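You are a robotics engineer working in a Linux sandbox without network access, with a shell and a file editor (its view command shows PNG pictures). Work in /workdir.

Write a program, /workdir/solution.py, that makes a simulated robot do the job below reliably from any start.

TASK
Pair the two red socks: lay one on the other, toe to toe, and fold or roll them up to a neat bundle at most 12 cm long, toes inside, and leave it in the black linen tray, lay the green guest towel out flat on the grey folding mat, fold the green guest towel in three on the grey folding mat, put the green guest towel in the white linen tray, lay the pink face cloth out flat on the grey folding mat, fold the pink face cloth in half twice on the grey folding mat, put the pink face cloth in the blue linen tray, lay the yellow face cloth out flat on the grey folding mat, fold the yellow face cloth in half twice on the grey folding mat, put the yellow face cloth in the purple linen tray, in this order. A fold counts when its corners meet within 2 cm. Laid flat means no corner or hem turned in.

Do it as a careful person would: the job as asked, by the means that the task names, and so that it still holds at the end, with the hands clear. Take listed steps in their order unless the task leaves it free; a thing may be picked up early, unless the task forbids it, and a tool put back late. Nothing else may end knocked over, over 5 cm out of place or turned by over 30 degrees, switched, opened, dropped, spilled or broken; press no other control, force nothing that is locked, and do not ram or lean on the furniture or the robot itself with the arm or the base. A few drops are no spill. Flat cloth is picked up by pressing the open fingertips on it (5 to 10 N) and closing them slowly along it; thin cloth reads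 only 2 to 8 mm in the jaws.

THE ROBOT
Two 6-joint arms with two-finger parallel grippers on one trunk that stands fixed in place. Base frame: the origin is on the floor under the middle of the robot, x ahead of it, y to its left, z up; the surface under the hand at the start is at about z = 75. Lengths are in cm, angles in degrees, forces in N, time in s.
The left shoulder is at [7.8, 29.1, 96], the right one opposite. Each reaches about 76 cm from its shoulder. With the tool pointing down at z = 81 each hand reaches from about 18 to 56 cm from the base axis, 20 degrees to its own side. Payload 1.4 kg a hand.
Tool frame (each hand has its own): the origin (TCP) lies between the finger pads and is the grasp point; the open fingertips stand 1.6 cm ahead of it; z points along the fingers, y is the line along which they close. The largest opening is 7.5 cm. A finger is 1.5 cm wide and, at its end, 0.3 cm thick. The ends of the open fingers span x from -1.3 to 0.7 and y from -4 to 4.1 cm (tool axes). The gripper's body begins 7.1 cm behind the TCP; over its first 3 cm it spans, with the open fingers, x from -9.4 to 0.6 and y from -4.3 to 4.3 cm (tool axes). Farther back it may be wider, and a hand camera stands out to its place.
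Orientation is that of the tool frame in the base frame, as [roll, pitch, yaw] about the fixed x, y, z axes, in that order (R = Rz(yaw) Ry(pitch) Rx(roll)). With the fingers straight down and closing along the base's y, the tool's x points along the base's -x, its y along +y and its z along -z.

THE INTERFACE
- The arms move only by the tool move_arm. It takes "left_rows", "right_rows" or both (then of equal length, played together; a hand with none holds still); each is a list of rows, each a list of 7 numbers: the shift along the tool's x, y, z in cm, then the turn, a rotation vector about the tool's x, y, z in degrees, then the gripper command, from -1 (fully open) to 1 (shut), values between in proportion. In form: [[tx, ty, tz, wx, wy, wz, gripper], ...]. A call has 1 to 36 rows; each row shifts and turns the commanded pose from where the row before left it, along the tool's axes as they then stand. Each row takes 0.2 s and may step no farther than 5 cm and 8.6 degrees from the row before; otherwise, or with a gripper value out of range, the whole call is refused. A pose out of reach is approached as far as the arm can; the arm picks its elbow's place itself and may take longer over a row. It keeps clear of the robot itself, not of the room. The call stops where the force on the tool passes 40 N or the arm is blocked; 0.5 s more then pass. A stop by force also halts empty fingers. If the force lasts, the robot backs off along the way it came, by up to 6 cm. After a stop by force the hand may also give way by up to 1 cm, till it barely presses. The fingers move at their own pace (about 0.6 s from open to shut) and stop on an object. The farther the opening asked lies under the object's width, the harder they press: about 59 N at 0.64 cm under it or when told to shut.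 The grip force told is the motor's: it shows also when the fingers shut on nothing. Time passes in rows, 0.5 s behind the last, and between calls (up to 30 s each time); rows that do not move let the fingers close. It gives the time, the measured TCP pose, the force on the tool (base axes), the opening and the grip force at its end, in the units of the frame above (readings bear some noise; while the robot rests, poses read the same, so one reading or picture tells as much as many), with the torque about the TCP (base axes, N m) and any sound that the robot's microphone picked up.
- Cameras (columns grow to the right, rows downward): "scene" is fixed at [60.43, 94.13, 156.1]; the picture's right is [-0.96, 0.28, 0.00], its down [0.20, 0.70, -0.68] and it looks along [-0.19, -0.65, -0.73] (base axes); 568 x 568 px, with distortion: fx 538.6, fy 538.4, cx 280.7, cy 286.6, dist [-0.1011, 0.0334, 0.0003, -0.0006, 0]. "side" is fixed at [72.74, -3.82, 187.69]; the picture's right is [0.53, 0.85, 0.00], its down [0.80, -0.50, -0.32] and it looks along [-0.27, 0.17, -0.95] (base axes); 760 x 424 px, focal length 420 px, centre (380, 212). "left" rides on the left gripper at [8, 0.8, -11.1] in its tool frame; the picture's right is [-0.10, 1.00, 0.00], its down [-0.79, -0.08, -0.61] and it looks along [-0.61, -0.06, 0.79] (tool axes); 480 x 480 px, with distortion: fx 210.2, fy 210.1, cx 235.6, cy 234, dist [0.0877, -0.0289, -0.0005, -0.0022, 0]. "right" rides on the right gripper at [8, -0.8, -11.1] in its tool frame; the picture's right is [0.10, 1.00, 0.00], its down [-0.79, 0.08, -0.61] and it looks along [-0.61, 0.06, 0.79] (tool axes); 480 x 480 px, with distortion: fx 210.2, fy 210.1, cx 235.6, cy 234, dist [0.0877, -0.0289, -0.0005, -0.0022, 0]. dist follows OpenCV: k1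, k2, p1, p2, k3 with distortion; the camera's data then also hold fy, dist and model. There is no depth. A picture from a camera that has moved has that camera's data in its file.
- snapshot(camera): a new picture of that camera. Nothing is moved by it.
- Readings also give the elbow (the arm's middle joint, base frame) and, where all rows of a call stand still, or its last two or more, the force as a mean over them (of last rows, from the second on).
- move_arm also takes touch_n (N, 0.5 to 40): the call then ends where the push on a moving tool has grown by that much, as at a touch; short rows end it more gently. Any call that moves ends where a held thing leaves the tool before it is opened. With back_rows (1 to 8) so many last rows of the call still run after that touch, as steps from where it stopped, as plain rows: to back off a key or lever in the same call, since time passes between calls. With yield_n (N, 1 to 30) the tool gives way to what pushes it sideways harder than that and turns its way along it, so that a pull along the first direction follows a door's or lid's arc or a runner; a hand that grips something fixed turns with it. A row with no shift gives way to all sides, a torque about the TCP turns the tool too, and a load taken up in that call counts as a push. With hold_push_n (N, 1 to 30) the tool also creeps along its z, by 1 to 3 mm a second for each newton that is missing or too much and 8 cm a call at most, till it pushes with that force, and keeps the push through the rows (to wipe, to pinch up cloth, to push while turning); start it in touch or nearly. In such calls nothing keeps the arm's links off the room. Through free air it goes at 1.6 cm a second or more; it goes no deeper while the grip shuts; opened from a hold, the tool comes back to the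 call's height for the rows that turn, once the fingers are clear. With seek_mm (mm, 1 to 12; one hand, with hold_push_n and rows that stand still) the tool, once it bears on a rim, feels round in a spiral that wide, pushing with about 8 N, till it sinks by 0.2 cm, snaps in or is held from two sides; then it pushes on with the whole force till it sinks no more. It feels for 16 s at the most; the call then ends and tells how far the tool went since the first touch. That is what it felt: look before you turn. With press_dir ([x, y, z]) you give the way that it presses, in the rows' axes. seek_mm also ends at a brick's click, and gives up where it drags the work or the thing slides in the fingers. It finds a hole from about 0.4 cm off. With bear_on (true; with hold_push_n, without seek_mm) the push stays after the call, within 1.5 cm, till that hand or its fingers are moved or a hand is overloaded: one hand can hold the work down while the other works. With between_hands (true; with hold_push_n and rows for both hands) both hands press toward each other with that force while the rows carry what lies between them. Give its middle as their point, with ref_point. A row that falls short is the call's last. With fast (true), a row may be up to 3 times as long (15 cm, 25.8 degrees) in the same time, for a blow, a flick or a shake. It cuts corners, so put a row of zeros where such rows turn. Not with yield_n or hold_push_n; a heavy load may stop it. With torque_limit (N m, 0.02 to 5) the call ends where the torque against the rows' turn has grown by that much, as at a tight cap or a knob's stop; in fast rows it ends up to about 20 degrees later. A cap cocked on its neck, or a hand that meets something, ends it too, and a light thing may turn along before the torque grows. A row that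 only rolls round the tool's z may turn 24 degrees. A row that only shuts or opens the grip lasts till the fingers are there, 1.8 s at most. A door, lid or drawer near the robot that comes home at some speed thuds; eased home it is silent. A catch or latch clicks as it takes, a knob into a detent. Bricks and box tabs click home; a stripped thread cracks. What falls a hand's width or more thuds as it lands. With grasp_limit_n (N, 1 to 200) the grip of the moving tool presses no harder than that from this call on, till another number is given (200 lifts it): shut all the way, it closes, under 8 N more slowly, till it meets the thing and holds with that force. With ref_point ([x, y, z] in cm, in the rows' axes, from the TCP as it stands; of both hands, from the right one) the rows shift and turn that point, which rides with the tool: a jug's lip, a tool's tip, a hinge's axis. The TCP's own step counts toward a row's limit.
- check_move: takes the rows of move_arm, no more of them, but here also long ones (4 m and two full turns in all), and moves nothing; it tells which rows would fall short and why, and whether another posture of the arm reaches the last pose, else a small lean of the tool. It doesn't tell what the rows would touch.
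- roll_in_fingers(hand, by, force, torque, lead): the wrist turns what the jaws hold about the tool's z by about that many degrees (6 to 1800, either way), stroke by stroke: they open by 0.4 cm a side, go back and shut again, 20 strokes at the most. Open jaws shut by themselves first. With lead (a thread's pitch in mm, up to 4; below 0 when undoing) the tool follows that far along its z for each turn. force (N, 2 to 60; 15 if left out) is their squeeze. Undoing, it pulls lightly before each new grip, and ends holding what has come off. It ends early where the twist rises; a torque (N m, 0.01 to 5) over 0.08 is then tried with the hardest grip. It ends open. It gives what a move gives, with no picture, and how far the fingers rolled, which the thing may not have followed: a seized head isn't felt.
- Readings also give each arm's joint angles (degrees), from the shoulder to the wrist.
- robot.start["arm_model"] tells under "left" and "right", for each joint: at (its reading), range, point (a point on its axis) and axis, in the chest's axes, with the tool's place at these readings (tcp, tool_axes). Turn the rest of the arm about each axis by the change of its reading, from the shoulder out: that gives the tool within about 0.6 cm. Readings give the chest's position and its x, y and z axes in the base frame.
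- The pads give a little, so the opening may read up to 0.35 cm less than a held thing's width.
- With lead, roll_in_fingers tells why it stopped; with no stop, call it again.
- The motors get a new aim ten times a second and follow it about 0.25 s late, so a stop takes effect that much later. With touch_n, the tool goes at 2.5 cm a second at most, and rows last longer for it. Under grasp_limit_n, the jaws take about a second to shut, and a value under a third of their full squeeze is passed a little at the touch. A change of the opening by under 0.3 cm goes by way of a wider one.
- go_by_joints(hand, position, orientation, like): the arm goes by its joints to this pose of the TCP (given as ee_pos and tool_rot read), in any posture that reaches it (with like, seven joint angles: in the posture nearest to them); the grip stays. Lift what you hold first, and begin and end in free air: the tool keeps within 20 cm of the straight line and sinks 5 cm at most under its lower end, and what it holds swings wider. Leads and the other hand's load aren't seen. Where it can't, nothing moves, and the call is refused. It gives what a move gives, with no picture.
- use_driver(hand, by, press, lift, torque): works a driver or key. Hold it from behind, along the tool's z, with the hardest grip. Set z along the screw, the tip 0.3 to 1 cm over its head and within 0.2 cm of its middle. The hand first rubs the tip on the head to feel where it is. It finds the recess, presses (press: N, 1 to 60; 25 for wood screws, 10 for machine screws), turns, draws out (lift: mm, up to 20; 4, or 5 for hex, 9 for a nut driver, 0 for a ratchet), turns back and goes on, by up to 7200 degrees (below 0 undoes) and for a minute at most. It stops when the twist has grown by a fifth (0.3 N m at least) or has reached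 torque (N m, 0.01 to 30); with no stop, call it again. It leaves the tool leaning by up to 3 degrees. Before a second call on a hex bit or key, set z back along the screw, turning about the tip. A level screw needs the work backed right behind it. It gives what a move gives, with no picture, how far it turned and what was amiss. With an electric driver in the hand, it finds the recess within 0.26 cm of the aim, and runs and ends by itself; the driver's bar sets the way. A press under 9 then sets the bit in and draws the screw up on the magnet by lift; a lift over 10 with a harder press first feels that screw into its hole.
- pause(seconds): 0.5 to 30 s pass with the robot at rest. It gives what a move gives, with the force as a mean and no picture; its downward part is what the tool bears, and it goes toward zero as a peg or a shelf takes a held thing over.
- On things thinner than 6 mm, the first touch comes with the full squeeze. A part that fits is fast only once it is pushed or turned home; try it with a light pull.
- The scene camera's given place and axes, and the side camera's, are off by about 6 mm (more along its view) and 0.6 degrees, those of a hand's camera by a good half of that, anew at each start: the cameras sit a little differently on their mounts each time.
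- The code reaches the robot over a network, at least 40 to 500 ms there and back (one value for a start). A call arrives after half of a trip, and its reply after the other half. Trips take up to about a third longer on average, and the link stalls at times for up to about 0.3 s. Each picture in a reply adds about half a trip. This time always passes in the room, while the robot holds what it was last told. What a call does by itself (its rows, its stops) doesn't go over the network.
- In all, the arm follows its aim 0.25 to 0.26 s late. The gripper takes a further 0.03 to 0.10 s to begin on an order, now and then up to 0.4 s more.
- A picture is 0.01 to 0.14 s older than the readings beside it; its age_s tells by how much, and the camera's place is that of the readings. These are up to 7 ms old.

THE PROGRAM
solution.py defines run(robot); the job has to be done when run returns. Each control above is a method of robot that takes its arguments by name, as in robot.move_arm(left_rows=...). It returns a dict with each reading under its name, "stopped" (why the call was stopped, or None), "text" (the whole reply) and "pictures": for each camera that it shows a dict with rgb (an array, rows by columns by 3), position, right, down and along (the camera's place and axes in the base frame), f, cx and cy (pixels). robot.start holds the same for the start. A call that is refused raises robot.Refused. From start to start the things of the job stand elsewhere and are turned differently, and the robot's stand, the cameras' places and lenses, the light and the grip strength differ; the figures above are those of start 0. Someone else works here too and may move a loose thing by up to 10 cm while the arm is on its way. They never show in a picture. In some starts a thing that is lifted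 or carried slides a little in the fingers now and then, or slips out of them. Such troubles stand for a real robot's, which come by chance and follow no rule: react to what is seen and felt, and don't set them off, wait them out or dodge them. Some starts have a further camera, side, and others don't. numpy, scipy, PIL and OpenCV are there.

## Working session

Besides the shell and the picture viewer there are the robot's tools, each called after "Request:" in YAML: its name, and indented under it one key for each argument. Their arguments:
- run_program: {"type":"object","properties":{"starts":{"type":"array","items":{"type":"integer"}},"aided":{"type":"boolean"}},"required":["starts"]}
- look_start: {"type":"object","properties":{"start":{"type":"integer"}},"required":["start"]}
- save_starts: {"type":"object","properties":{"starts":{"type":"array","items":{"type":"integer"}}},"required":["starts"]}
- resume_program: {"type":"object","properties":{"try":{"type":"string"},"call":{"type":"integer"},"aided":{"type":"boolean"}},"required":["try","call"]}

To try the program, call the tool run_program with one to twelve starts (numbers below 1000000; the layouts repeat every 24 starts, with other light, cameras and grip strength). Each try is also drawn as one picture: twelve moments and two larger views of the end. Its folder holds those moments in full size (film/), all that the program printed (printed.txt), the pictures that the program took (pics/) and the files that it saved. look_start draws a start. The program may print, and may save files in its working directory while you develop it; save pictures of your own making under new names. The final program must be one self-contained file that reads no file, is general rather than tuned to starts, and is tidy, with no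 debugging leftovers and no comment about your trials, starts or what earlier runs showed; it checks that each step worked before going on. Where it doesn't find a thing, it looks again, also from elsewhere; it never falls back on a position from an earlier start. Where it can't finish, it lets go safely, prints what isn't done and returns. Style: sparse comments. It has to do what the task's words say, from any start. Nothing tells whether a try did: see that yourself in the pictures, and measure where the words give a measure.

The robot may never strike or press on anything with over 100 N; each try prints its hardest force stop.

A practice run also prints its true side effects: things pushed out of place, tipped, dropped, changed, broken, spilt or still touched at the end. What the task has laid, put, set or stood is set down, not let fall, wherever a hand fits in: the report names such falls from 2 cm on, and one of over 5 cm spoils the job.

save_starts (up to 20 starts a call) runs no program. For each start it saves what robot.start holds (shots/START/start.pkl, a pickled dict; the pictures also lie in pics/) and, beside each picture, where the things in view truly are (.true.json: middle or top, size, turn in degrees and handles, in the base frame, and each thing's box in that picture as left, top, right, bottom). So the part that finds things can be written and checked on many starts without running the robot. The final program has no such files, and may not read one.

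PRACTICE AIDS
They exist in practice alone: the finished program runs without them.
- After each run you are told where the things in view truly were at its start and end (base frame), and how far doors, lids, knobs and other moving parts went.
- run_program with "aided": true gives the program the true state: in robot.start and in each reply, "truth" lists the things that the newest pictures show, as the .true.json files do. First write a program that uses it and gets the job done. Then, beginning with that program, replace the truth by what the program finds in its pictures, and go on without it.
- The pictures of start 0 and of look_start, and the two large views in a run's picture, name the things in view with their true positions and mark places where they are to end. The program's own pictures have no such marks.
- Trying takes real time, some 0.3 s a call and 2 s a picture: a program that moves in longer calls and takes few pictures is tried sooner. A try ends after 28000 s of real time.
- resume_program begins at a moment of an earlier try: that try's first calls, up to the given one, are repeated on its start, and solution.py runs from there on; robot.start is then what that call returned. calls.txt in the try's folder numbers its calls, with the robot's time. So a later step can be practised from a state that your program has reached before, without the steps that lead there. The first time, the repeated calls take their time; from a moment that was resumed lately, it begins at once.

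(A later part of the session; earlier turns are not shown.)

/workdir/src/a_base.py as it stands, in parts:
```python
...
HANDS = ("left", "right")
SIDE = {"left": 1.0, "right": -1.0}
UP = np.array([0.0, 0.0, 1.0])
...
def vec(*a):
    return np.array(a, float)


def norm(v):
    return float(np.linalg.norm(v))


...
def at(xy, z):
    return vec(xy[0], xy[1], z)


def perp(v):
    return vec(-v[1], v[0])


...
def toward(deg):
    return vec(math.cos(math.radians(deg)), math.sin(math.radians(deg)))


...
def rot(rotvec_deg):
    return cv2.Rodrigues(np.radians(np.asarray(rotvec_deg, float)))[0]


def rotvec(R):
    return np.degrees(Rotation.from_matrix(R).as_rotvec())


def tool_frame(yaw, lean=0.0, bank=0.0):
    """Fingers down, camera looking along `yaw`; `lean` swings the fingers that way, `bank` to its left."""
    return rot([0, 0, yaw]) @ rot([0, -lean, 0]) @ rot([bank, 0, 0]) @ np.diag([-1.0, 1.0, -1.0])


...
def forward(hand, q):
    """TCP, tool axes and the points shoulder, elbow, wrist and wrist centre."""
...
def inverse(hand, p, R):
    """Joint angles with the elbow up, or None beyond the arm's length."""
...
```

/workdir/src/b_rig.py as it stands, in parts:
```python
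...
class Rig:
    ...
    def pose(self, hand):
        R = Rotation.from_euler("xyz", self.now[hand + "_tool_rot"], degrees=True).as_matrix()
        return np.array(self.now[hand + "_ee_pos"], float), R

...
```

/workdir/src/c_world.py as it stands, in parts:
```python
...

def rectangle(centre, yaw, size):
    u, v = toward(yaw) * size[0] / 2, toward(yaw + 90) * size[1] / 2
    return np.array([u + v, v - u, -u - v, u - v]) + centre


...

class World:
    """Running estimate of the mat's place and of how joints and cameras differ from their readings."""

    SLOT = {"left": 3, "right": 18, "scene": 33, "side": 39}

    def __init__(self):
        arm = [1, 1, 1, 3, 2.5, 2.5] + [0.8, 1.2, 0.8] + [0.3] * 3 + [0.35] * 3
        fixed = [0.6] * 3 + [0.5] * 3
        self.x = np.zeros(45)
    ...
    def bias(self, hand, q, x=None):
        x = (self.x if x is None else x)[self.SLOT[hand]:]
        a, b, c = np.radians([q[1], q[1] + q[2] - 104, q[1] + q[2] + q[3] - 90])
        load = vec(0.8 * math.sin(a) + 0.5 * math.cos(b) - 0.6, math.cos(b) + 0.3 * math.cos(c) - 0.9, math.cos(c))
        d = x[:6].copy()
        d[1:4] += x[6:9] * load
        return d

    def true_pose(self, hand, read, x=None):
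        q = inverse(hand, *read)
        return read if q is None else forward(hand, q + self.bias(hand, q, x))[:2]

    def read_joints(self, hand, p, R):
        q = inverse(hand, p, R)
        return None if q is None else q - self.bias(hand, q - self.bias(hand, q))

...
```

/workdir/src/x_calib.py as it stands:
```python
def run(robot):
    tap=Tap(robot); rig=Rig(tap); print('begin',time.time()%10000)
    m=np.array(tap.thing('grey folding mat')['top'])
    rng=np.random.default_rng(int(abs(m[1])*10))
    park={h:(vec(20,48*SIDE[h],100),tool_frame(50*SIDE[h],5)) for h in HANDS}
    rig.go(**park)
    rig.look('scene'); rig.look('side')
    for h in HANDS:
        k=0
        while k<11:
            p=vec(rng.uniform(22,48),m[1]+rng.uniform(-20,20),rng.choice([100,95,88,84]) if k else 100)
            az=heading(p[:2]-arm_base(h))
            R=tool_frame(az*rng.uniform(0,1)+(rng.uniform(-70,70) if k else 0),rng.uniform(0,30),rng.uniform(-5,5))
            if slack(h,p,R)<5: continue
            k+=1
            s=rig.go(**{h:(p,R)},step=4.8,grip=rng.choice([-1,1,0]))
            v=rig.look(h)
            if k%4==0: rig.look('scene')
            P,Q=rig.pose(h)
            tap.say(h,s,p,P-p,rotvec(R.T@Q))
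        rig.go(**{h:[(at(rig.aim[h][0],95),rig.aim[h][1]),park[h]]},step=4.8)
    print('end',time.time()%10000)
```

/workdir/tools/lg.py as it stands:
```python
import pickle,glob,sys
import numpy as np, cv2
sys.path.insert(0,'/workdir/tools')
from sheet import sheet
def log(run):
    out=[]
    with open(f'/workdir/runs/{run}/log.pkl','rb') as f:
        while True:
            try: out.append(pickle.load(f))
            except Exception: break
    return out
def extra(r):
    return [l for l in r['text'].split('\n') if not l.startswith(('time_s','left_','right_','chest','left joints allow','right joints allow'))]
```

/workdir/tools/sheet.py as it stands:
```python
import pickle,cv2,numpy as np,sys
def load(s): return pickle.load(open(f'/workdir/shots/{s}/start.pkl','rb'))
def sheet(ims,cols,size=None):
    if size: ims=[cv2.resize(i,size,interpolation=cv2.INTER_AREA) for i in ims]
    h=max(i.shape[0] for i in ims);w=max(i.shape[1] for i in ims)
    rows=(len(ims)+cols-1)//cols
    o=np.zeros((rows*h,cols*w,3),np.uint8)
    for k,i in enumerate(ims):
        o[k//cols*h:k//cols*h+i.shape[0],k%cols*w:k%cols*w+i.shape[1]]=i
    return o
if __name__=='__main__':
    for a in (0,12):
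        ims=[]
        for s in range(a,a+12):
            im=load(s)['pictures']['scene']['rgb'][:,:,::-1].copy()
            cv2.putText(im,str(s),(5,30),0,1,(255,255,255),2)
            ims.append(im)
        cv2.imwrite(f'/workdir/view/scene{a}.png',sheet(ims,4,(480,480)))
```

```bash
cd /workdir; cat > /tmp/fit.py <<'E'
import pickle,re,collections
exec(open('/workdir/src/a_base.py').read())
D=pickle.load(open('/workdir/runs/006_start2/map.pkl','rb'))+pickle.load(open('/workdir/runs/006_start3/map.pkl','rb'))
S={'body':[],'arm':[]}; cnt=collections.Counter()
for Q,t,cmd in D:
    m=re.findall(r"(left|right) hand would fall short: row [\d, ]+\(row (\d+): ([^;]+); short by ([\d.]+) cm",t)
    k,why,h,sh=min([(int(k),w,h,float(s)) for h,k,w,s in m],default=(35,'ok',None,0)); cnt[why[:40]]+=1
    st=lambda i:{hh:(Q[hh][i] if hh in Q else cmd[hh]) for hh in HANDS}
    for i in {k-2,k-3,k-5,9}:
        if 0<=i<k-1 and i<34: S['body'].append((st(i),0,list(Q))); S['arm'].append((st(i),0,None))
    if k>=12 or (k<=10 and sh<2.5):
        if 'body' in why: S['body'].append((st(k-1),1,[h]))
        if 'other arm' in why: S['arm'].append((st(k-1),1,None))
print(cnt)
def frames(h,pose):
    q=inverse(h,*pose)
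    if q is None: return None
    p,R,(s,e,w,c)=forward(h,q); return np.r_[p,R.ravel(),s,e,w,c]
B=[(frames(h,s[h]),y) for s,y,hs in S['body'] for h in hs]; B=[b for b in B if b[0] is not None]
A=[(frames('left',s['left']),frames('right',s['right']),y) for s,y,_ in S['arm']]; A=[a for a in A if a[0] is not None and a[1] is not None]
FB=np.array([b[0] for b in B]); yb=np.array([b[1] for b in B]); FL=np.array([a[0] for a in A]); FR=np.array([a[1] for a in A]); ya=np.array([a[2] for a in A])
print(len(yb),yb.sum(),len(ya),ya.sum())
# tool spheres: x,y,z,r (mirrored in y)
T0=np.array([[0,4,0.5,1.0],[-1,5,-4,2],[-1.8,3.5,-8.6,2.8],[-7,3.5,-8.6,2.8],[-4.4,0,-13,4],[3,0,-12,2],[8,0,-11.5,2.3]])
x0=np.r_[T0.ravel(),5,5,5,5,5, 14,40,88,82,5]
def sph(F,x):
    T=x[:28].reshape(-1,4); T=np.r_[T,T[:4]*[1,-1,1,1]]
    P=F[:,None,:3]+np.einsum('nij,kj->nki',F[:,3:12].reshape(-1,3,3),T[:,:3])
    s,e,w,c=[F[:,12+3*i:15+3*i] for i in range(4)]
    L=np.stack([c,w,(3*w+e)/4,(w+e)/2,(w+3*e)/4,e,(e+s)/2],1); r=np.r_[T[:,3],x[28],x[29],x[30],x[30],x[30],x[31],x[32]]
    return np.concatenate([P,L],1),r
def dbody(F,x):
    P,r=sph(F,x); P,r=P[:,:-2],r[:-2]; X,Y,z1,z0,rb=x[33:38]
    d=np.stack([P[...,0]-X,np.abs(P[...,1])-Y,np.maximum(P[...,2]-z1,z0-P[...,2])],-1)
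    box=np.linalg.norm(np.maximum(d,0),axis=-1)+np.minimum(d.max(-1),0)-r
    s=F[:,None,12:15]; e=F[:,None,15:18]; Pt=P[:,:11]
    t=np.clip(((Pt-s)*(e-s)).sum(-1)/26.4**2,-0.3,1); own=np.linalg.norm(Pt-s-t[...,None]*(e-s),axis=-1)-r[:11]-rb
    return np.minimum(box.min(1),own.min(1))
def darm(x):
    P,r=sph(FL,x); Q,_=sph(FR,x)
    return (np.linalg.norm(P[:,:,None]-Q[:,None],axis=-1)-r[:,None]-r).min((1,2))
def res(x):
    a,b=darm(x),dbody(FB,x)
    f=lambda d,y:np.sqrt(np.logaddexp(0,np.where(y==1,d,-d)/0.3)+1e-9)
    return np.r_[f(a,ya),f(b,yb),(x-x0)*np.r_[np.full(33,0.6),np.full(5,0.15)]]
x=optimize.least_squares(res,x0,loss='soft_l1',max_nfev=60).x
np.set_printoptions(precision=1,suppress=True); print(x[:28].reshape(-1,4),x[28:])
for d,y in ((darm(x),ya),(dbody(FB,x),yb)): print('coll pct',np.percentile(d[y==1],[5,50,90,97,100]),'free',np.percentile(d[y==0],[0,1,5]))
E
python3 /tmp/fit.py
```

```text
Counter({"the arm would meet the robot's body": 165, 'ok': 110, 'the arm would meet the other arm': 94, 'joint 4 at its end (1 is at the shoulder': 57, "the arm can't take that pose from this p": 50, 'joint 6 at its end (1 is at the shoulder': 7, 'the arm is stretched': 6, 'joint 4, 6 at its end (1 is at the shoul': 1})
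2834 160 1889 77
[[ -0.1   4.5   3.3   0.5]
 [  1.2   5.9  -4.3   0.7]
 [ -2.9   4.7  -8.6   0.5]
 [ -8.2   6.8  -6.7   0.8]
 [-10.2   2.8 -14.2   1.6]
 [  1.3  -1.  -10.2   0.3]
 [  9.5   0.5 -12.2   1.1]] [-0.4  0.5  2.   7.   5.  15.3 42.2 86.2 76.9  2.3]
coll pct [-0.5  1.4  4.2  5.7  7.7] free [-1.2 -0.   0.7]
coll pct [-1.1 -0.3  0.8  1.8  8.7] free [-1.5  0.   0.7]
```

```bash
cd /workdir; cat > /tmp/f2.py <<'E'
import pickle,re,collections
exec(open('/workdir/src/a_base.py').read())
np.set_printoptions(precision=0,suppress=True,linewidth=200)
n=0
for run in (2,3):
  D=pickle.load(open(f'/workdir/runs/006_start{run}/map.pkl','rb')); n=0; c=collections.Counter()
  for Q,t,cmd in D:
    m=re.findall(r"(left|right) hand would fall short: row ([\d, ]+)\(row (\d+): ([^;]+); short by ([\d.]+) cm and ([\d.]+)",t)
    if m: c[(len(m),min(m,key=lambda a:int(a[2]))[3][:30])]+=1
    for h,rows,k,w,s,dg in m:
        if "can't take" in w and n<12:
            n+=1; k=int(k); print(run,h,rows[:22],s,dg,inverse(h,*Q[h][k-1]),Q[h][k-1][0])
  print(c)
n=0
for Q,t,cmd in D:
    m=re.findall(r"(left|right) hand would fall short: row ([\d, ]+)\(row (\d+): ([^;]+); short by ([\d.]+) cm and ([\d.]+)",t)
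    m=[a for a in m if 'other' in a[3]]
    if m and n<14:
        n+=1
        for a in m: k=int(a[2]); print(a[0],a[1][:20],a[4],Q['left'][k-1][0],Q['right'][k-1][0],round(norm(Q['left'][k-1][0]-Q['right'][k-1][0])),end=' | ')
        print()
print(cmd['left'][0],cmd['right'][0])
E
python3 /tmp/f2.py
```

```text
Counter({(1, "the arm would meet the robot's"): 140, (1, 'the arm would meet the other a'): 37, (1, 'joint 4 at its end (1 is at th'): 13, (1, 'joint 6 at its end (1 is at th'): 5, (1, 'joint 4, 6 at its end (1 is at'): 1})
3 left 21, 22, 23, 24, 25, 26 0.6 0.0 None [ 43. -14.  87.]
3 left 15, 16, 17, 18, 19, 20 0.6 0.0 None [50. -7. 77.]
3 left 19, 20, 21, 22, 23, 24 0.5 0.0 None [ 34. -11.  77.]
3 right 33, 34  0.6 0.0 None [42. 17. 77.]
3 left 15, 16, 18, 19, 20, 21 0.5 0.0 None [50. -6. 77.]
3 right 15, 16, 17, 18, 19, 20 0.4 0.0 None [47.  7. 77.]
3 left 16, 17, 18, 19, 21, 22 0.7 0.0 None [ 47. -12.  77.]
3 right 25, 26, 27, 28, 29, 30 0.5 0.0 None [35. 20. 86.]
3 left 26, 27, 28, 29, 30, 31 0.6 0.0 None [ 29. -15.  77.]
3 left 33, 34  0.3 0.0 None [ 32. -25.  86.]
3 right 20, 21, 22, 23, 24, 25 0.5 0.0 None [41. 15. 86.]
3 right 33, 34  0.5 0.0 None [48.  8. 99.]
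Counter({(1, "the arm can't take that pose f"): 33, (1, 'joint 4 at its end (1 is at th'): 31, (2, 'the arm would meet the other a'): 30, (1, 'the arm would meet the other a'): 27, (2, "the arm can't take that pose f"): 17, (1, "the arm would meet the robot's"): 15, (2, 'joint 4 at its end (1 is at th'): 13, (2, "the arm would meet the robot's"): 10, (1, 'the arm is stretched'): 6, (2, 'joint 6 at its end (1 is at th'): 2})
left 18, 21, 23, 25, 27,  0.4 [34. -0. 87.] [ 34. -16.  86.] 15 | right 18  0.5 [34. -0. 87.] [ 34. -16.  86.] 15 | 
left 20  0.5 [31. -4. 77.] [ 26. -18.  77.] 15 | 
right 23, 24, 25, 26, 27,  0.5 [ 43. -16.  87.] [ 49. -19.  87.] 7 | 
left 11  0.4 [49. 10. 77.] [38. -3. 77.] 17 | 
left 16, 34  0.4 [ 34.  13. 100.] [ 40.  -7. 100.] 20 | 
left 32  0.6 [ 24. -16.  77.] [ 31. -26.  77.] 12 | 
right 33  0.5 [ 30. -10.  77.] [51. -0. 77.] 24 | 
right 31  0.3 [22. -3. 77.] [31. -9. 77.] 11 | 
right 22, 23, 24, 25, 26,  0.5 [ 34. -13.  77.] [ 39. -22.  77.] 10 | 
left 24  0.6 [41. 23. 77.] [42. 13. 77.] 10 | 
left 10, 22, 23, 24, 25,  2.1 [43. -9. 77.] [ 28. -25.  77.] 21 | right 10  2.3 [43. -9. 77.] [ 28. -25.  77.] 21 | 
left 12  0.4 [31. 14. 77.] [ 31. -12.  77.] 26 | 
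left 12, 17, 18, 19, 20,  0.6 [ 33. -10.  87.] [ 22. -31.  87.] 24 | 
right 9, 10, 15, 16, 17, 1 5.0 [44. 20. 79.] [38.  3. 80.] 18 | 
[27.  0. 99.] [ 34. -31.  99.]
```

```bash
cd /workdir; python3 - <<'E'
s=open('/tmp/fit.py').read()
a=s.index("    m=re.findall"); b=s.index("print(cnt)")
s=s[:a]+'''    m=re.findall(r"(left|right) hand would fall short: row ([\\d, ]+)\\(row (\\d+): ([^;]+); short by ([\\d.]+) cm",t)
    k,why,h,sh,rows=min([(int(k),w,h,float(s),[int(x) for x in r.split(',')]) for h,r,k,w,s in m],default=(35,'ok',None,0,[]))
    st=lambda i:{hh:(Q[hh][i] if hh in Q else cmd[hh]) for hh in HANDS}
    for i in {k-2,k-3,k-5,9}:
        if 0<=i<k-1 and i<34: S['body'].append((st(i),0,list(Q))); S['arm'].append((st(i),0,None))
    if 'body' in why and (k>=12 or sh<2.5): S['body'].append((st(k-1),1,[h]))
    if 'other arm' in why:
        if k+1 in rows and k+2 in rows: S['arm'].append((st(k-1 if k>=12 or sh<2.5 else k),1,None)); cnt['solid']+=1
        else: S['arm'].append((st(k-1),2,None)); cnt['flicker']+=1
'''+s[b:]
s=s.replace("f=lambda d,y:np.sqrt(np.logaddexp(0,np.where(y==1,d,-d)/0.3)+1e-9)","f=lambda d,y:np.sqrt(np.logaddexp(0,np.where(y==1,2*d,-d)/0.3)*(y<2)+1e-9)").replace("np.full(33,0.6)","np.full(33,1.5)")
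s+='''
print('flicker',np.sort(darm(x)[ya==2]))
print('solid',np.sort(darm(x)[ya==1]))
print('x0 solid',np.sort(darm(x0)[ya==1])); print('x0 free',np.sort(darm(x0)[ya==0])[:60:2])
print('body',np.sort(dbody(FB,x)[yb==1])[::6])
'''
open('/tmp/fit.py','w').write(s)
E
python3 /tmp/fit.py
```

```text
Counter({'flicker': 52, 'solid': 42})
2835 161 1906 146
[[  0.2   4.5   1.2   0.4]
 [  0.9   5.4  -4.2   0.6]
 [ -1.4   6.5  -7.9   0.7]
 [ -7.9   6.8  -7.7   0.7]
 [ -4.2  -0.7 -13.1   0.7]
 [  3.3   0.  -12.    0.6]
 [  8.5   0.6 -14.    1.1]] [ 1.2  1.   3.2  5.   5.  15.8 42.8 88.  79.7  3.6]
coll pct [-0.3  1.6  5.3  6.7  7.5] free [-2.3 -0.1  0.8]
coll pct [-1.6 -0.4  0.2  1.5  8.7] free [-2.1 -0.1  0.5]
flicker [-0.7 -0.7 -0.4  0.1  0.3  0.5  0.9  1.   1.1  1.3  1.4  1.5  1.7  1.9
  1.9  1.9  2.1  2.3  2.4  2.5  2.7  2.7  2.8  3.   3.3  3.4  3.5  3.5
  3.8  3.8  3.8  3.9  4.1  4.1  4.2  4.2  4.4  4.8  4.8  4.9  5.3  5.4
  5.5  6.   6.   6.2  6.3  6.4  6.7  7.2  7.5  8.2]
solid [-1.3 -0.6 -0.3 -0.2 -0.2 -0.   0.   0.1  0.1  0.2  0.2  0.6  0.8  1.
  1.   1.3  1.3  1.4  1.4  1.6  1.6  1.6  1.7  1.8  2.2  2.5  2.7  2.9
  3.   3.3  3.4  3.7  4.   4.   4.5  5.   5.1  5.4  6.   6.6  6.7  7.5]
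x0 solid [-4.9 -4.9 -4.6 -4.2 -4.  -3.8 -3.1 -2.5 -2.5 -2.3 -2.  -1.8 -1.7 -1.5
 -1.4 -1.4 -0.9 -0.9 -0.8 -0.8 -0.6 -0.5 -0.4 -0.3 -0.2 -0.2  0.1  0.1
  0.2  0.4  0.5  0.7  1.   1.   1.1  1.3  1.4  1.4  2.5  2.7  3.   3.3]
x0 free [-8.1 -7.9 -7.7 -7.4 -7.3 -6.8 -6.7 -6.4 -6.3 -6.2 -6.  -5.7 -5.6 -5.4
 -5.1 -5.1 -4.9 -4.6 -4.6 -4.6 -4.5 -4.3 -4.3 -4.2 -4.  -4.  -3.9 -3.8
 -3.8 -3.8]
body [-3.3 -1.7 -1.4 -1.1 -1.  -0.8 -0.7 -0.7 -0.6 -0.6 -0.5 -0.5 -0.4 -0.4
 -0.4 -0.3 -0.3 -0.2 -0.2 -0.1 -0.1 -0.   0.   0.1  0.2  0.4  1.5]
```

```bash
cd /workdir; cat > /tmp/f3.py <<'E'
import sys; sys.path.insert(0,'/workdir/tools')
from lg import *
exec(open('/workdir/src/a_base.py').read())
np.set_printoptions(precision=2,suppress=True,linewidth=200)
def rd(r,h): return np.array(r[h+'_ee_pos']),Rotation.from_euler('xyz',r[h+'_tool_rot'],degrees=True).as_matrix()
for run,h in (('005_start1','right'),('005_start37','right'),('005_start30','left')):
    L=log(run); p,R=rd(L[0][2],h); print(run)
    for k,(n,kw,r,rt) in enumerate(L):
        if n!='move_arm' or h+'_rows' not in kw: continue
        for row in kw[h+'_rows']: p,R=p+R@row[:3],R@rot(row[3:6])
        a,A=rd(r,h)
        o=[o for o in kw if 'rows' not in o]
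        if k>25 or run=='005_start1': print(k,len(kw[h+'_rows']),o,(r['stopped'] or '')[:25],a-p,round(norm(rotvec(R.T@A)),1),r[h+'_contact_force'])
        if r['stopped'] or 'out of reach' in r['text']: p,R=a,A
E
python3 /tmp/f3.py | cut -c1-120
```

```text
005_start1
1 3 ['fast']  [ 0.36  0.21 -0.03] 0.3 [-0.8, -1.4, -0.1]
6 2 []  [0.27 0.19 0.01] 0.3 [0.7, -0.6, 0.3]
7 5 ['touch_n'] stopped in row 4 (right h [0.22 0.29 1.76] 0.3 [0.0, -0.4, 1.6]
8 3 ['hold_push_n']  [ 0.3   0.41 -0.12] 1.0 [0.7, -1.0, 7.3]
11 7 []  [-0.02  0.63 -0.46] 0.7 [1.5, 1.3, -0.8]
13 7 []  [ 0.26  0.33 -0.49] 1.2 [0.6, 1.2, 0.3]
14 1 []  [ 0.14  0.12 -0.48] 0.6 [-0.4, 0.5, 0.3]
15 2 []  [-0.05  0.01 -0.42] 0.4 [0.4, 0.2, -1.7]
16 5 ['fast']  [-0.3   0.26 -0.32] 0.5 [-0.4, -1.8, -0.2]
19 4 ['fast']  [-0.32 -0.18 -0.25] 0.4 [0.0, 0.3, -1.0]
21 2 []  [-0.26 -0.11 -0.34] 0.3 [0.8, 0.2, 0.3]
22 5 ['touch_n'] stopped in row 3 (right h [-0.28 -0.07  1.61] 0.4 [0.9, -0.7, 1.1]
23 3 ['hold_push_n']  [ 0.36  0.36 -0.15] 1.1 [0.8, -1.2, 9.4]
25 9 []  [ 0.13 -0.66 -0.08] 1.2 [-0.9, -3.8, 2.9]
26 1 []  [ 0.19 -0.34 -0.11] 0.8 [0.4, 0.7, 2.0]
27 2 []  [ 0.12 -0.01 -0.54] 0.7 [0.0, 0.5, 0.1]
28 3 ['fast']  [ 0.1   0.05 -0.21] 0.7 [1.9, 1.4, 1.8]
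31 7 ['fast']  [-0.19  0.48 -0.52] 0.7 [0.8, -0.6, 0.9]
41 8 ['fast']  [-0.26  0.84 -0.71] 0.5 [-1.6, -1.8, -1.0]
005_start37
28 3 ['fast']  [ 0.1  -0.02 -0.06] 0.4 [0.3, -0.3, 1.2]
30 2 []  [ 0.12 -0.19 -0.05] 0.4 [0.1, -0.2, 1.4]
31 5 ['touch_n'] stopped in row 3 (right h [ 0.11 -0.15  2.07] 0.4 [0.3, 1.2, 2.1]
32 3 ['hold_push_n']  [ 0.05  0.1  -0.13] 0.3 [2.2, 1.1, 6.3]
34 15 []  [-0.1   0.08 -1.11] 1.7 [-0.9, -2.0, -1.9]
37 20 []  [ 0.13  0.31 -0.42] 0.7 [-0.9, 0.3, 1.7]
38 1 []  [ 0.14  0.16 -0.38] 0.3 [-0.3, -0.2, 0.7]
39 2 []  [-0.11  0.08 -0.52] 0.2 [-0.1, -0.1, -0.7]
40 3 ['fast']  [-0.05  0.09 -0.41] 0.5 [-1.3, -1.5, -0.5]
43 5 ['fast']  [ 0.12  0.13 -0.4 ] 0.5 [-0.4, 1.5, 0.7]
48 2 []  [ 0.04  0.11 -0.37] 0.6 [-0.2, 0.3, -0.2]
49 5 ['touch_n'] stopped in row 3 (right h [0.03 0.21 1.66] 0.3 [0.9, 0.0, 2.1]
50 3 ['hold_push_n']  [ 0.1   0.32 -0.12] 0.6 [0.1, 0.4, 8.1]
53 9 []  [-0.06  0.22 -0.42] 0.4 [-1.0, 0.1, -0.9]
55 10 []  [ 0.1   0.   -0.33] 0.3 [0.1, 0.6, 0.5]
56 1 []  [-0.12 -0.13 -0.45] 0.2 [0.6, 1.0, 0.4]
57 2 []  [-0.04 -0.02 -0.46] 0.3 [-0.7, -0.8, -0.6]
58 4 ['fast']  [-0.01  0.01 -0.5 ] 0.8 [-0.6, 0.3, 0.0]
005_start30
28 9 ['fast']  [ 0.28 -0.31 -0.07] 0.4 [-1.1, 1.6, -0.1]
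30 4 []  [ 0.32 -0.28  0.6 ] 0.6 [2.9, -0.6, 14.7]
31 1 []  [ 0.38 -0.76  0.61] 1.6 [1.8, -0.7, 11.9]
33 10 []  [ 0.41 -0.05 -0.66] 1.3 [-0.8, 0.4, -0.7]
36 16 []  [ 0.25 -0.11  0.04] 0.5 [-0.4, 0.4, 1.2]
37 1 []  [ 0.04 -0.01 -0.03] 0.5 [1.1, -1.1, -0.2]
38 2 []  [-0.08 -0.06 -0.08] 0.5 [0.2, -0.4, -0.4]
39 7 ['fast']  [-0.2  -0.14  0.19] 0.9 [1.2, -0.2, 0.5]
42 5 ['fast']  [-0.05 -0.14  0.15] 0.5 [-0.6, -0.1, 1.0]
45 4 []  [ 0.02 -0.22  0.51] 0.7 [-0.4, 1.2, 11.3]
46 1 []  [ 0.05 -0.6   0.53] 1.4 [1.3, -0.4, 10.0]
49 8 []  [ 0.25 -0.62 -0.11] 1.3 [-2.1, 0.2, -1.4]
51 9 []  [ 0.21 -0.72  0.12] 1.8 [-0.4, -1.0, 0.6]
52 1 []  [-0.01 -0.41  0.01] 0.7 [0.1, -0.3, 0.1]
53 2 []  [-0.08 -0.24 -0.07] 0.6 [0.0, 0.6, -0.9]
54 4 ['fast']  [-0.23 -0.08 -0.04] 1.0 [-0.2, -0.5, -0.2]
```

```bash
cd /workdir; rm -f src/b_rig.py src/x_calib.py; python3 - <<'E'
s=open('src/a_base.py').read()
a=s.index("def tool_frame"); 
s=s[:a]+'''def tool_frame(yaw, lean=0.0):
    """Fingers down, camera looking along `yaw`; `lean` swings the fingers that way."""
    angles = np.stack(np.broadcast_arrays(yaw, -np.asarray(lean)), -1)
    return Rotation.from_euler("ZY", angles, degrees=True).as_matrix() * [-1, 1, -1]


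def tipped(way, deg):
    """The turn that swings fingers that point down by `deg` toward the level direction `way`."""
    return rot(at(-perp(way), 0) * deg)


def raised(pts, z):
    pts = np.asarray(pts, float)
    return np.concatenate([pts[..., :2], np.full(pts.shape[:-1] + (1,), z)], -1)


def rectangle(centre, yaw, size):
    u, v = toward(yaw) * size[0] / 2, toward(yaw + 90) * size[1] / 2
    return np.array([u + v, v - u, -u - v, u - v]) + centre


# ---------------------------------------------------------------- arm

SHOULDER_Z, UPPER, FORE, WRIST, FINGER, CRANK, TIP = 96.0, 26.4, (24.5, 6.0), 7.4, 16.63, 4.4, 1.6
LIMITS = np.array([[-145, 170], [-85, 115], [26, 172], [-85, 85], [5, 175], [-114, 114]], float)
PLATE = vec(14.0, 41.0, 86.0)  # how far the robot's base plate reaches in x, y and z

# the hand as balls in tool axes (place, radius, lowest z allowed), followed by those of the links
HAND_BALLS = np.array([(x, s * y, z, r, low) for x, y, z, r, low in (
    (0, 2.5, 0.5, 1.0, 70), (-1, 3.5, -4, 2.0, 75.5), (-1.8, 3.5, -8.6, 2.8, 77), (-7, 3.5, -8.6, 2.8, 77))
    for s in (1, -1)] + [(-4.4, 0, -13, 4.0, 77.5), (3, 0, -12, 2.0, 77.5), (8, 0, -11.5, 2.3, 77.5)])
RADII = np.r_[HAND_BALLS[:, 3], [4.5] * 7]


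def arm_base(hand):
    return vec(6.0, 30.0 * SIDE[hand])


def forward(hand, q):
    s = SIDE[hand]
    R = rot([0, 0, -s * q[0]])
    p = at(arm_base(hand), SHOULDER_Z) + R @ vec(2, 0, 0)
    for turn, link in ((q[1], (0, 0, UPPER)), (q[2] - 90, (FORE[0], 0, FORE[1])), (q[3], (WRIST, 0, 0))):
        R = R @ rot([0, turn, 0])
        p = p + R @ link
    R = R @ rot([0, 0, s * (q[4] - 90)]) @ rot([-s * q[5], 0, 0]) @ rot([0, 90, 0])
    return p + R @ vec(CRANK, 0, FINGER), R


def inverse(hand, p, R):
    """Joint angles with the elbow up, for one pose or many; beyond the arm's length the elbow overstretches."""
    s, fore = SIDE[hand], math.hypot(*FORE)
    (yx, yy, yz), (zx, zy, zz) = R[..., 1].T, R[..., 2].T
    cx, cy, cz = (p - FINGER * R[..., 2] - CRANK * R[..., 0] - at(arm_base(hand), SHOULDER_Z)).T
    az = np.arctan2(cy, cx)
    ca, sa = np.cos(az), np.sin(az)
    pitch, swing = np.arctan2(-zz, zx * ca + zy * sa), np.arcsin(0.999999 * (zy * ca - zx * sa))
    cp, sp = np.cos(pitch), np.sin(pitch)
    r, h = np.hypot(cx, cy) - 2.0 - WRIST * cp, cz + WRIST * sp
    far = np.hypot(r, h)
    d = np.minimum(np.maximum(far, 2.0), UPPER + fore - 1e-3)
    q2 = np.arctan2(r, h) - np.arccos((UPPER ** 2 + d * d - fore ** 2) / (2 * UPPER * d))
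    q3 = np.arccos((d * d - UPPER ** 2 - fore ** 2) / (2 * UPPER * fore)) + math.atan2(FORE[1], FORE[0])
    out = yx * ca + yy * sa
    roll = np.arctan2(out * sp + yz * cp, (yy * ca - yx * sa) * np.cos(swing) - (out * cp - yz * sp) * np.sin(swing))
    return np.degrees([-s * az, q2, q3 - 0.1 * (far - d), pitch - q2 - q3 + math.pi / 2,
                       math.pi / 2 + s * swing, -s * roll]).T


def balls(hand, p, R, q):
    """Centres of the balls that stand for the arm, for many poses."""
    az, q2, pitch = np.radians([-SIDE[hand] * q[:, 0], q[:, 1], q[:, 1:4].sum(1) - 90])[..., None]
    out = np.c_[np.cos(az), np.sin(az), 0 * az]
    shoulder = at(arm_base(hand), SHOULDER_Z) + 2 * out
    elbow = shoulder + UPPER * (np.sin(q2) * out + np.cos(q2) * UP)
    centre = p - FINGER * R[..., 2] - CRANK * R[..., 0]
    wrist = centre - WRIST * (np.cos(pitch) * out - np.sin(pitch) * UP)
    links = [centre] + [wrist + t * (elbow - wrist) for t in (0, 0.25, 0.5, 0.75, 1)] + [(shoulder + elbow) / 2]
    return np.concatenate([p[:, None] + HAND_BALLS[:, :3] @ R.transpose(0, 2, 1), np.stack(links, 1)], 1)


def body_gap(hand, pts):
    """Room left between the hand and the table, the base plate or its own upper arm."""
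    own, r = pts[:, :len(HAND_BALLS)], HAND_BALLS[:, 3]
    over = np.abs(own) - PLATE
    plate = np.linalg.norm(np.maximum(over, 0), axis=-1) + np.minimum(over.max(-1), 0)
    upper = np.minimum(np.linalg.norm(own - pts[:, -1:], axis=-1),
                       np.linalg.norm(own - at(arm_base(hand), SHOULDER_Z - 2), axis=-1) - 1.5) - 4.5
    return (np.minimum(np.minimum(plate, upper), own[..., 2] - HAND_BALLS[:, 4]) - r).min(1)


def arm_gap(a, b):
    d = np.linalg.norm(a[..., :, None, :] - b[..., None, :, :], axis=-1)
    return (d - RADII[:, None] - RADII).min((-1, -2))
'''
open('src/a_base.py','w').write(s)
s=open('src/c_world.py').read()
a=s.index("def rectangle"); b=s.index("class World")
s=s[:a]+s[b:]
s=s.replace("""        return read if q is None else forward(hand, q + self.bias(hand, q, x))[:2]""","""        return forward(hand, q + self.bias(hand, q, x))""")
s=s.replace("""    def read_joints(self, hand, p, R):
        q = inverse(hand, p, R)
        return None if q is None else q - self.bias(hand, q - self.bias(hand, q))""","""    def read_pose(self, hand, p, R):
        q = inverse(hand, p, R)
        return forward(hand, q - self.bias(hand, q - self.bias(hand, q)))""")
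open('src/c_world.py','w').write(s)
E
cat > /tmp/f4.py <<'E'
s=open('/tmp/fit.py').read(); exec(s[:s.index('def frames')])
np.set_printoptions(precision=1,suppress=True,linewidth=200)
def B(h,pose):
    p,R=pose[0][None],pose[1][None]; return balls(h,p,R,inverse(h,p,R))
HAND_BALLS[:,4]=0
g=np.array([(body_gap(h,B(h,s[h]))[0],y) for s,y,hs in S['body'] for h in hs])
print('coll',np.sort(g[g[:,1]==1,0])[::-1][:40]); print('free',np.percentile(g[g[:,1]==0,0],[0,1,3,5,10]))
g=np.array([(arm_gap(B('left',s['left']),B('right',s['right']))[0],y) for s,y,hs in S['arm']])
print('coll',np.sort(g[g[:,1]>=1,0])[::-1][:40])
q=np.array([20,30,80,40,100,20.]); print(inverse('left',*forward('left',q)),inverse('right',*forward('right',q)))
E
python3 /tmp/f4.py
```

```text
Counter({'flicker': 52, 'solid': 42})
coll [10.9 10.8  3.9  3.8  3.4  3.1  3.1  3.   3.   2.9  2.9  2.9  2.8  2.8  2.8  2.8  2.7  2.7  2.7  2.7  2.7  2.7  2.6  2.6  2.6  2.6  2.6  2.6  2.6  2.6  2.6  2.5  2.5  2.5  2.5  2.5  2.5  2.5  2.4
  2.4]
free [-1.1 -0.1  1.4  2.1  3. ]
coll [5.4 5.  4.8 4.4 4.  3.5 3.4 3.3 3.2 3.  2.8 2.6 2.5 2.4 2.4 2.3 2.3 2.2 2.1 2.  2.  1.8 1.7 1.7 1.6 1.6 1.6 1.5 1.5 1.5 1.5 1.4 1.4 1.3 1.2 1.2 1.2 1.2 1.1 1. ]
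[ 20.  30.  80.  40. 100.  20.] [ 20.  30.  80.  40. 100.  20.]
```

```bash
cd /workdir; cat > /tmp/f4.py <<'E'
s=open('/tmp/fit.py').read(); exec(s[:s.index('def frames')])
np.set_printoptions(precision=1,suppress=True,linewidth=200)
def B(h,pose):
    p,R=pose[0][None],pose[1][None]; return balls(h,p,R,inverse(h,p,R))
HAND_BALLS[:,4]=0
P={h:np.concatenate([B(h,s[h]) for s,y,hs in S['body'] if h in hs]) for h in HANDS}
Y=np.array([y for h in HANDS for s,y,hs in S['body'] if h in hs])
G=lambda:np.concatenate([body_gap(h,P[h]) for h in HANDS])
def loss(x):
    PLATE[:]=x[:3]; HAND_BALLS[:,3]=np.repeat(x[3:10],[2,2,2,2,1,1,1]); g=G()
    return np.minimum(np.logaddexp(0,np.where(Y==1,g,-g)/0.3),8).dot(np.where(Y==1,6,1))+3*((x[3:]-r0)**2).sum()
r0=np.array([1,2,2.8,2.8,4,2,2.3])
x=optimize.minimize(loss,np.r_[16,42,88,r0],method='Powell').x; loss(x); print(x); g=G()
print('coll',np.sort(g[Y==1])[::-1][:30]); print('free',np.percentile(g[Y==0],[0,1,3,5,10]))
A=np.concatenate([P[h] for h in HANDS])
for i in np.flatnonzero((Y==1)&(g>1.0)): print(g[i].round(1),A[i,0],A[i,10])
E
python3 /tmp/f4.py
```

```text
Counter({'flicker': 52, 'solid': 42})
[15.4 41.5 85.5  2.7  4.   3.1  4.9  4.   2.   2.6]
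coll [ 9.6  9.6  2.7  2.6  1.7  1.3  0.6  0.5  0.5  0.4  0.3  0.2  0.2  0.2  0.1  0.1  0.   0.   0.  -0.  -0.  -0.  -0.  -0.  -0.1 -0.1 -0.1 -0.2 -0.2 -0.2]
free [-1.8 -0.8 -0.3  0.1  0.8]
9.6 [ 8.4  7.  98.2] [  0.6  -1.4 107.2]
1.7 [14.  42.5 91.5] [ 10.   34.  102.6]
2.6 [ 9.3  7.9 91.3] [-1.6  2.9 99.6]
9.6 [12.4  4.9 98. ] [  0.2  -1.4 103.2]
2.7 [11.6  1.8 91.3] [ 13.7   9.1 103.8]
1.3 [23.6 20.3 77.7] [19.2  7.5 83.4]
```

```bash
cd /workdir; python3 - <<'E'
s=open('src/a_base.py').read()
a=s.index("PLATE ="); b=s.index("def arm_base")
s=s[:a]+'''PLATE = vec(15.4, 41.5, 85.5)  # how far the robot's base plate reaches in x, y and z

# the hand as balls in tool axes: place, radius with the robot's own margin, lowest height allowed
HAND_BALLS = np.array([(x, s * y, z, r, low) for x, y, z, r, low in (
    (0, 2.5, 0.5, 2.7, 70), (-1, 3.5, -4, 4.0, 77.3), (-1.8, 3.5, -8.6, 3.3, 79.5), (-7, 3.5, -8.6, 4.7, 79.5))
    for s in (1, -1)] + [(-4.4, 0, -13, 4.2, 81), (3, 0, -12, 2.4, 79.5), (8, 0, -11.5, 2.9, 79.7)])
RADII = np.r_[HAND_BALLS[:, 3], [4.8] * 7]


'''+s[b:]
a=s.index("def body_gap"); b=s.index("def arm_gap")
s=s[:a]+'''def body_gap(hand, pts):
    """Room left between the hand and the table, the robot's plate and mast or its own upper arm."""
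    own = pts[:, :len(HAND_BALLS)]
    over = np.abs(own) - PLATE
    gaps = [np.linalg.norm(np.maximum(over, 0), axis=-1) + np.minimum(over.max(-1), 0),
            np.linalg.norm(own[..., :2], axis=-1) - 5.0,
            np.linalg.norm(own - pts[:, -1:], axis=-1) - 4.5,
            np.linalg.norm(own - at(arm_base(hand), SHOULDER_Z - 2), axis=-1) - 6.0]
    return np.minimum(np.min(gaps, 0) - HAND_BALLS[:, 3], own[..., 2] - HAND_BALLS[:, 4]).min(1)


'''+s[b:]
open('src/a_base.py','w').write(s)
E
cat > /tmp/f4.py <<'E'
s=open('/tmp/fit.py').read(); exec(s[:s.index('def frames')])
np.set_printoptions(precision=1,suppress=True,linewidth=200)
def B(h,pose):
    p,R=pose[0][None],pose[1][None]; return balls(h,p,R,inverse(h,p,R))
HAND_BALLS[:,4]=0
g=np.array([(body_gap(h,B(h,s[h]))[0],y) for s,y,hs in S['body'] for h in hs])
print('coll',np.sort(g[g[:,1]==1,0])[::-1][:20]); print('free',np.percentile(g[g[:,1]==0,0],[0,1,3,5,10]))
g=np.array([(arm_gap(B('left',s['left']),B('right',s['right']))[0],y) for s,y,hs in S['arm']])
print('coll',np.sort(g[g[:,1]>=1,0])[::-1][:30]);print('solid',np.sort(g[g[:,1]==1,0])[::-1][:30])
E
python3 /tmp/f4.py
```

```text
Counter({'flicker': 52, 'solid': 42})
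coll [ 1.4  0.9  0.8  0.7  0.4  0.3  0.2  0.2  0.1  0.1  0.1  0.1  0.1  0.  -0.  -0.  -0.1 -0.1 -0.1 -0.1]
free [-7.3 -3.  -0.8 -0.3  0.5]
coll [ 3.7  2.7  2.2  2.   1.7  1.4  1.1  1.   0.9  0.9  0.8  0.6  0.6  0.6  0.5  0.5  0.4  0.3 -0.4 -0.4 -0.4 -0.5 -0.6 -0.7 -0.7 -0.8 -0.8 -0.8 -0.8 -1.2]
solid [ 2.7  1.4  1.   0.8  0.5  0.3 -0.4 -0.5 -0.6 -0.7 -0.8 -0.8 -1.2 -1.3 -1.4 -1.4 -1.6 -1.9 -2.  -2.2 -2.5 -2.5 -2.5 -2.7 -2.9 -2.9 -3.1 -3.1 -3.4 -3.5]
```

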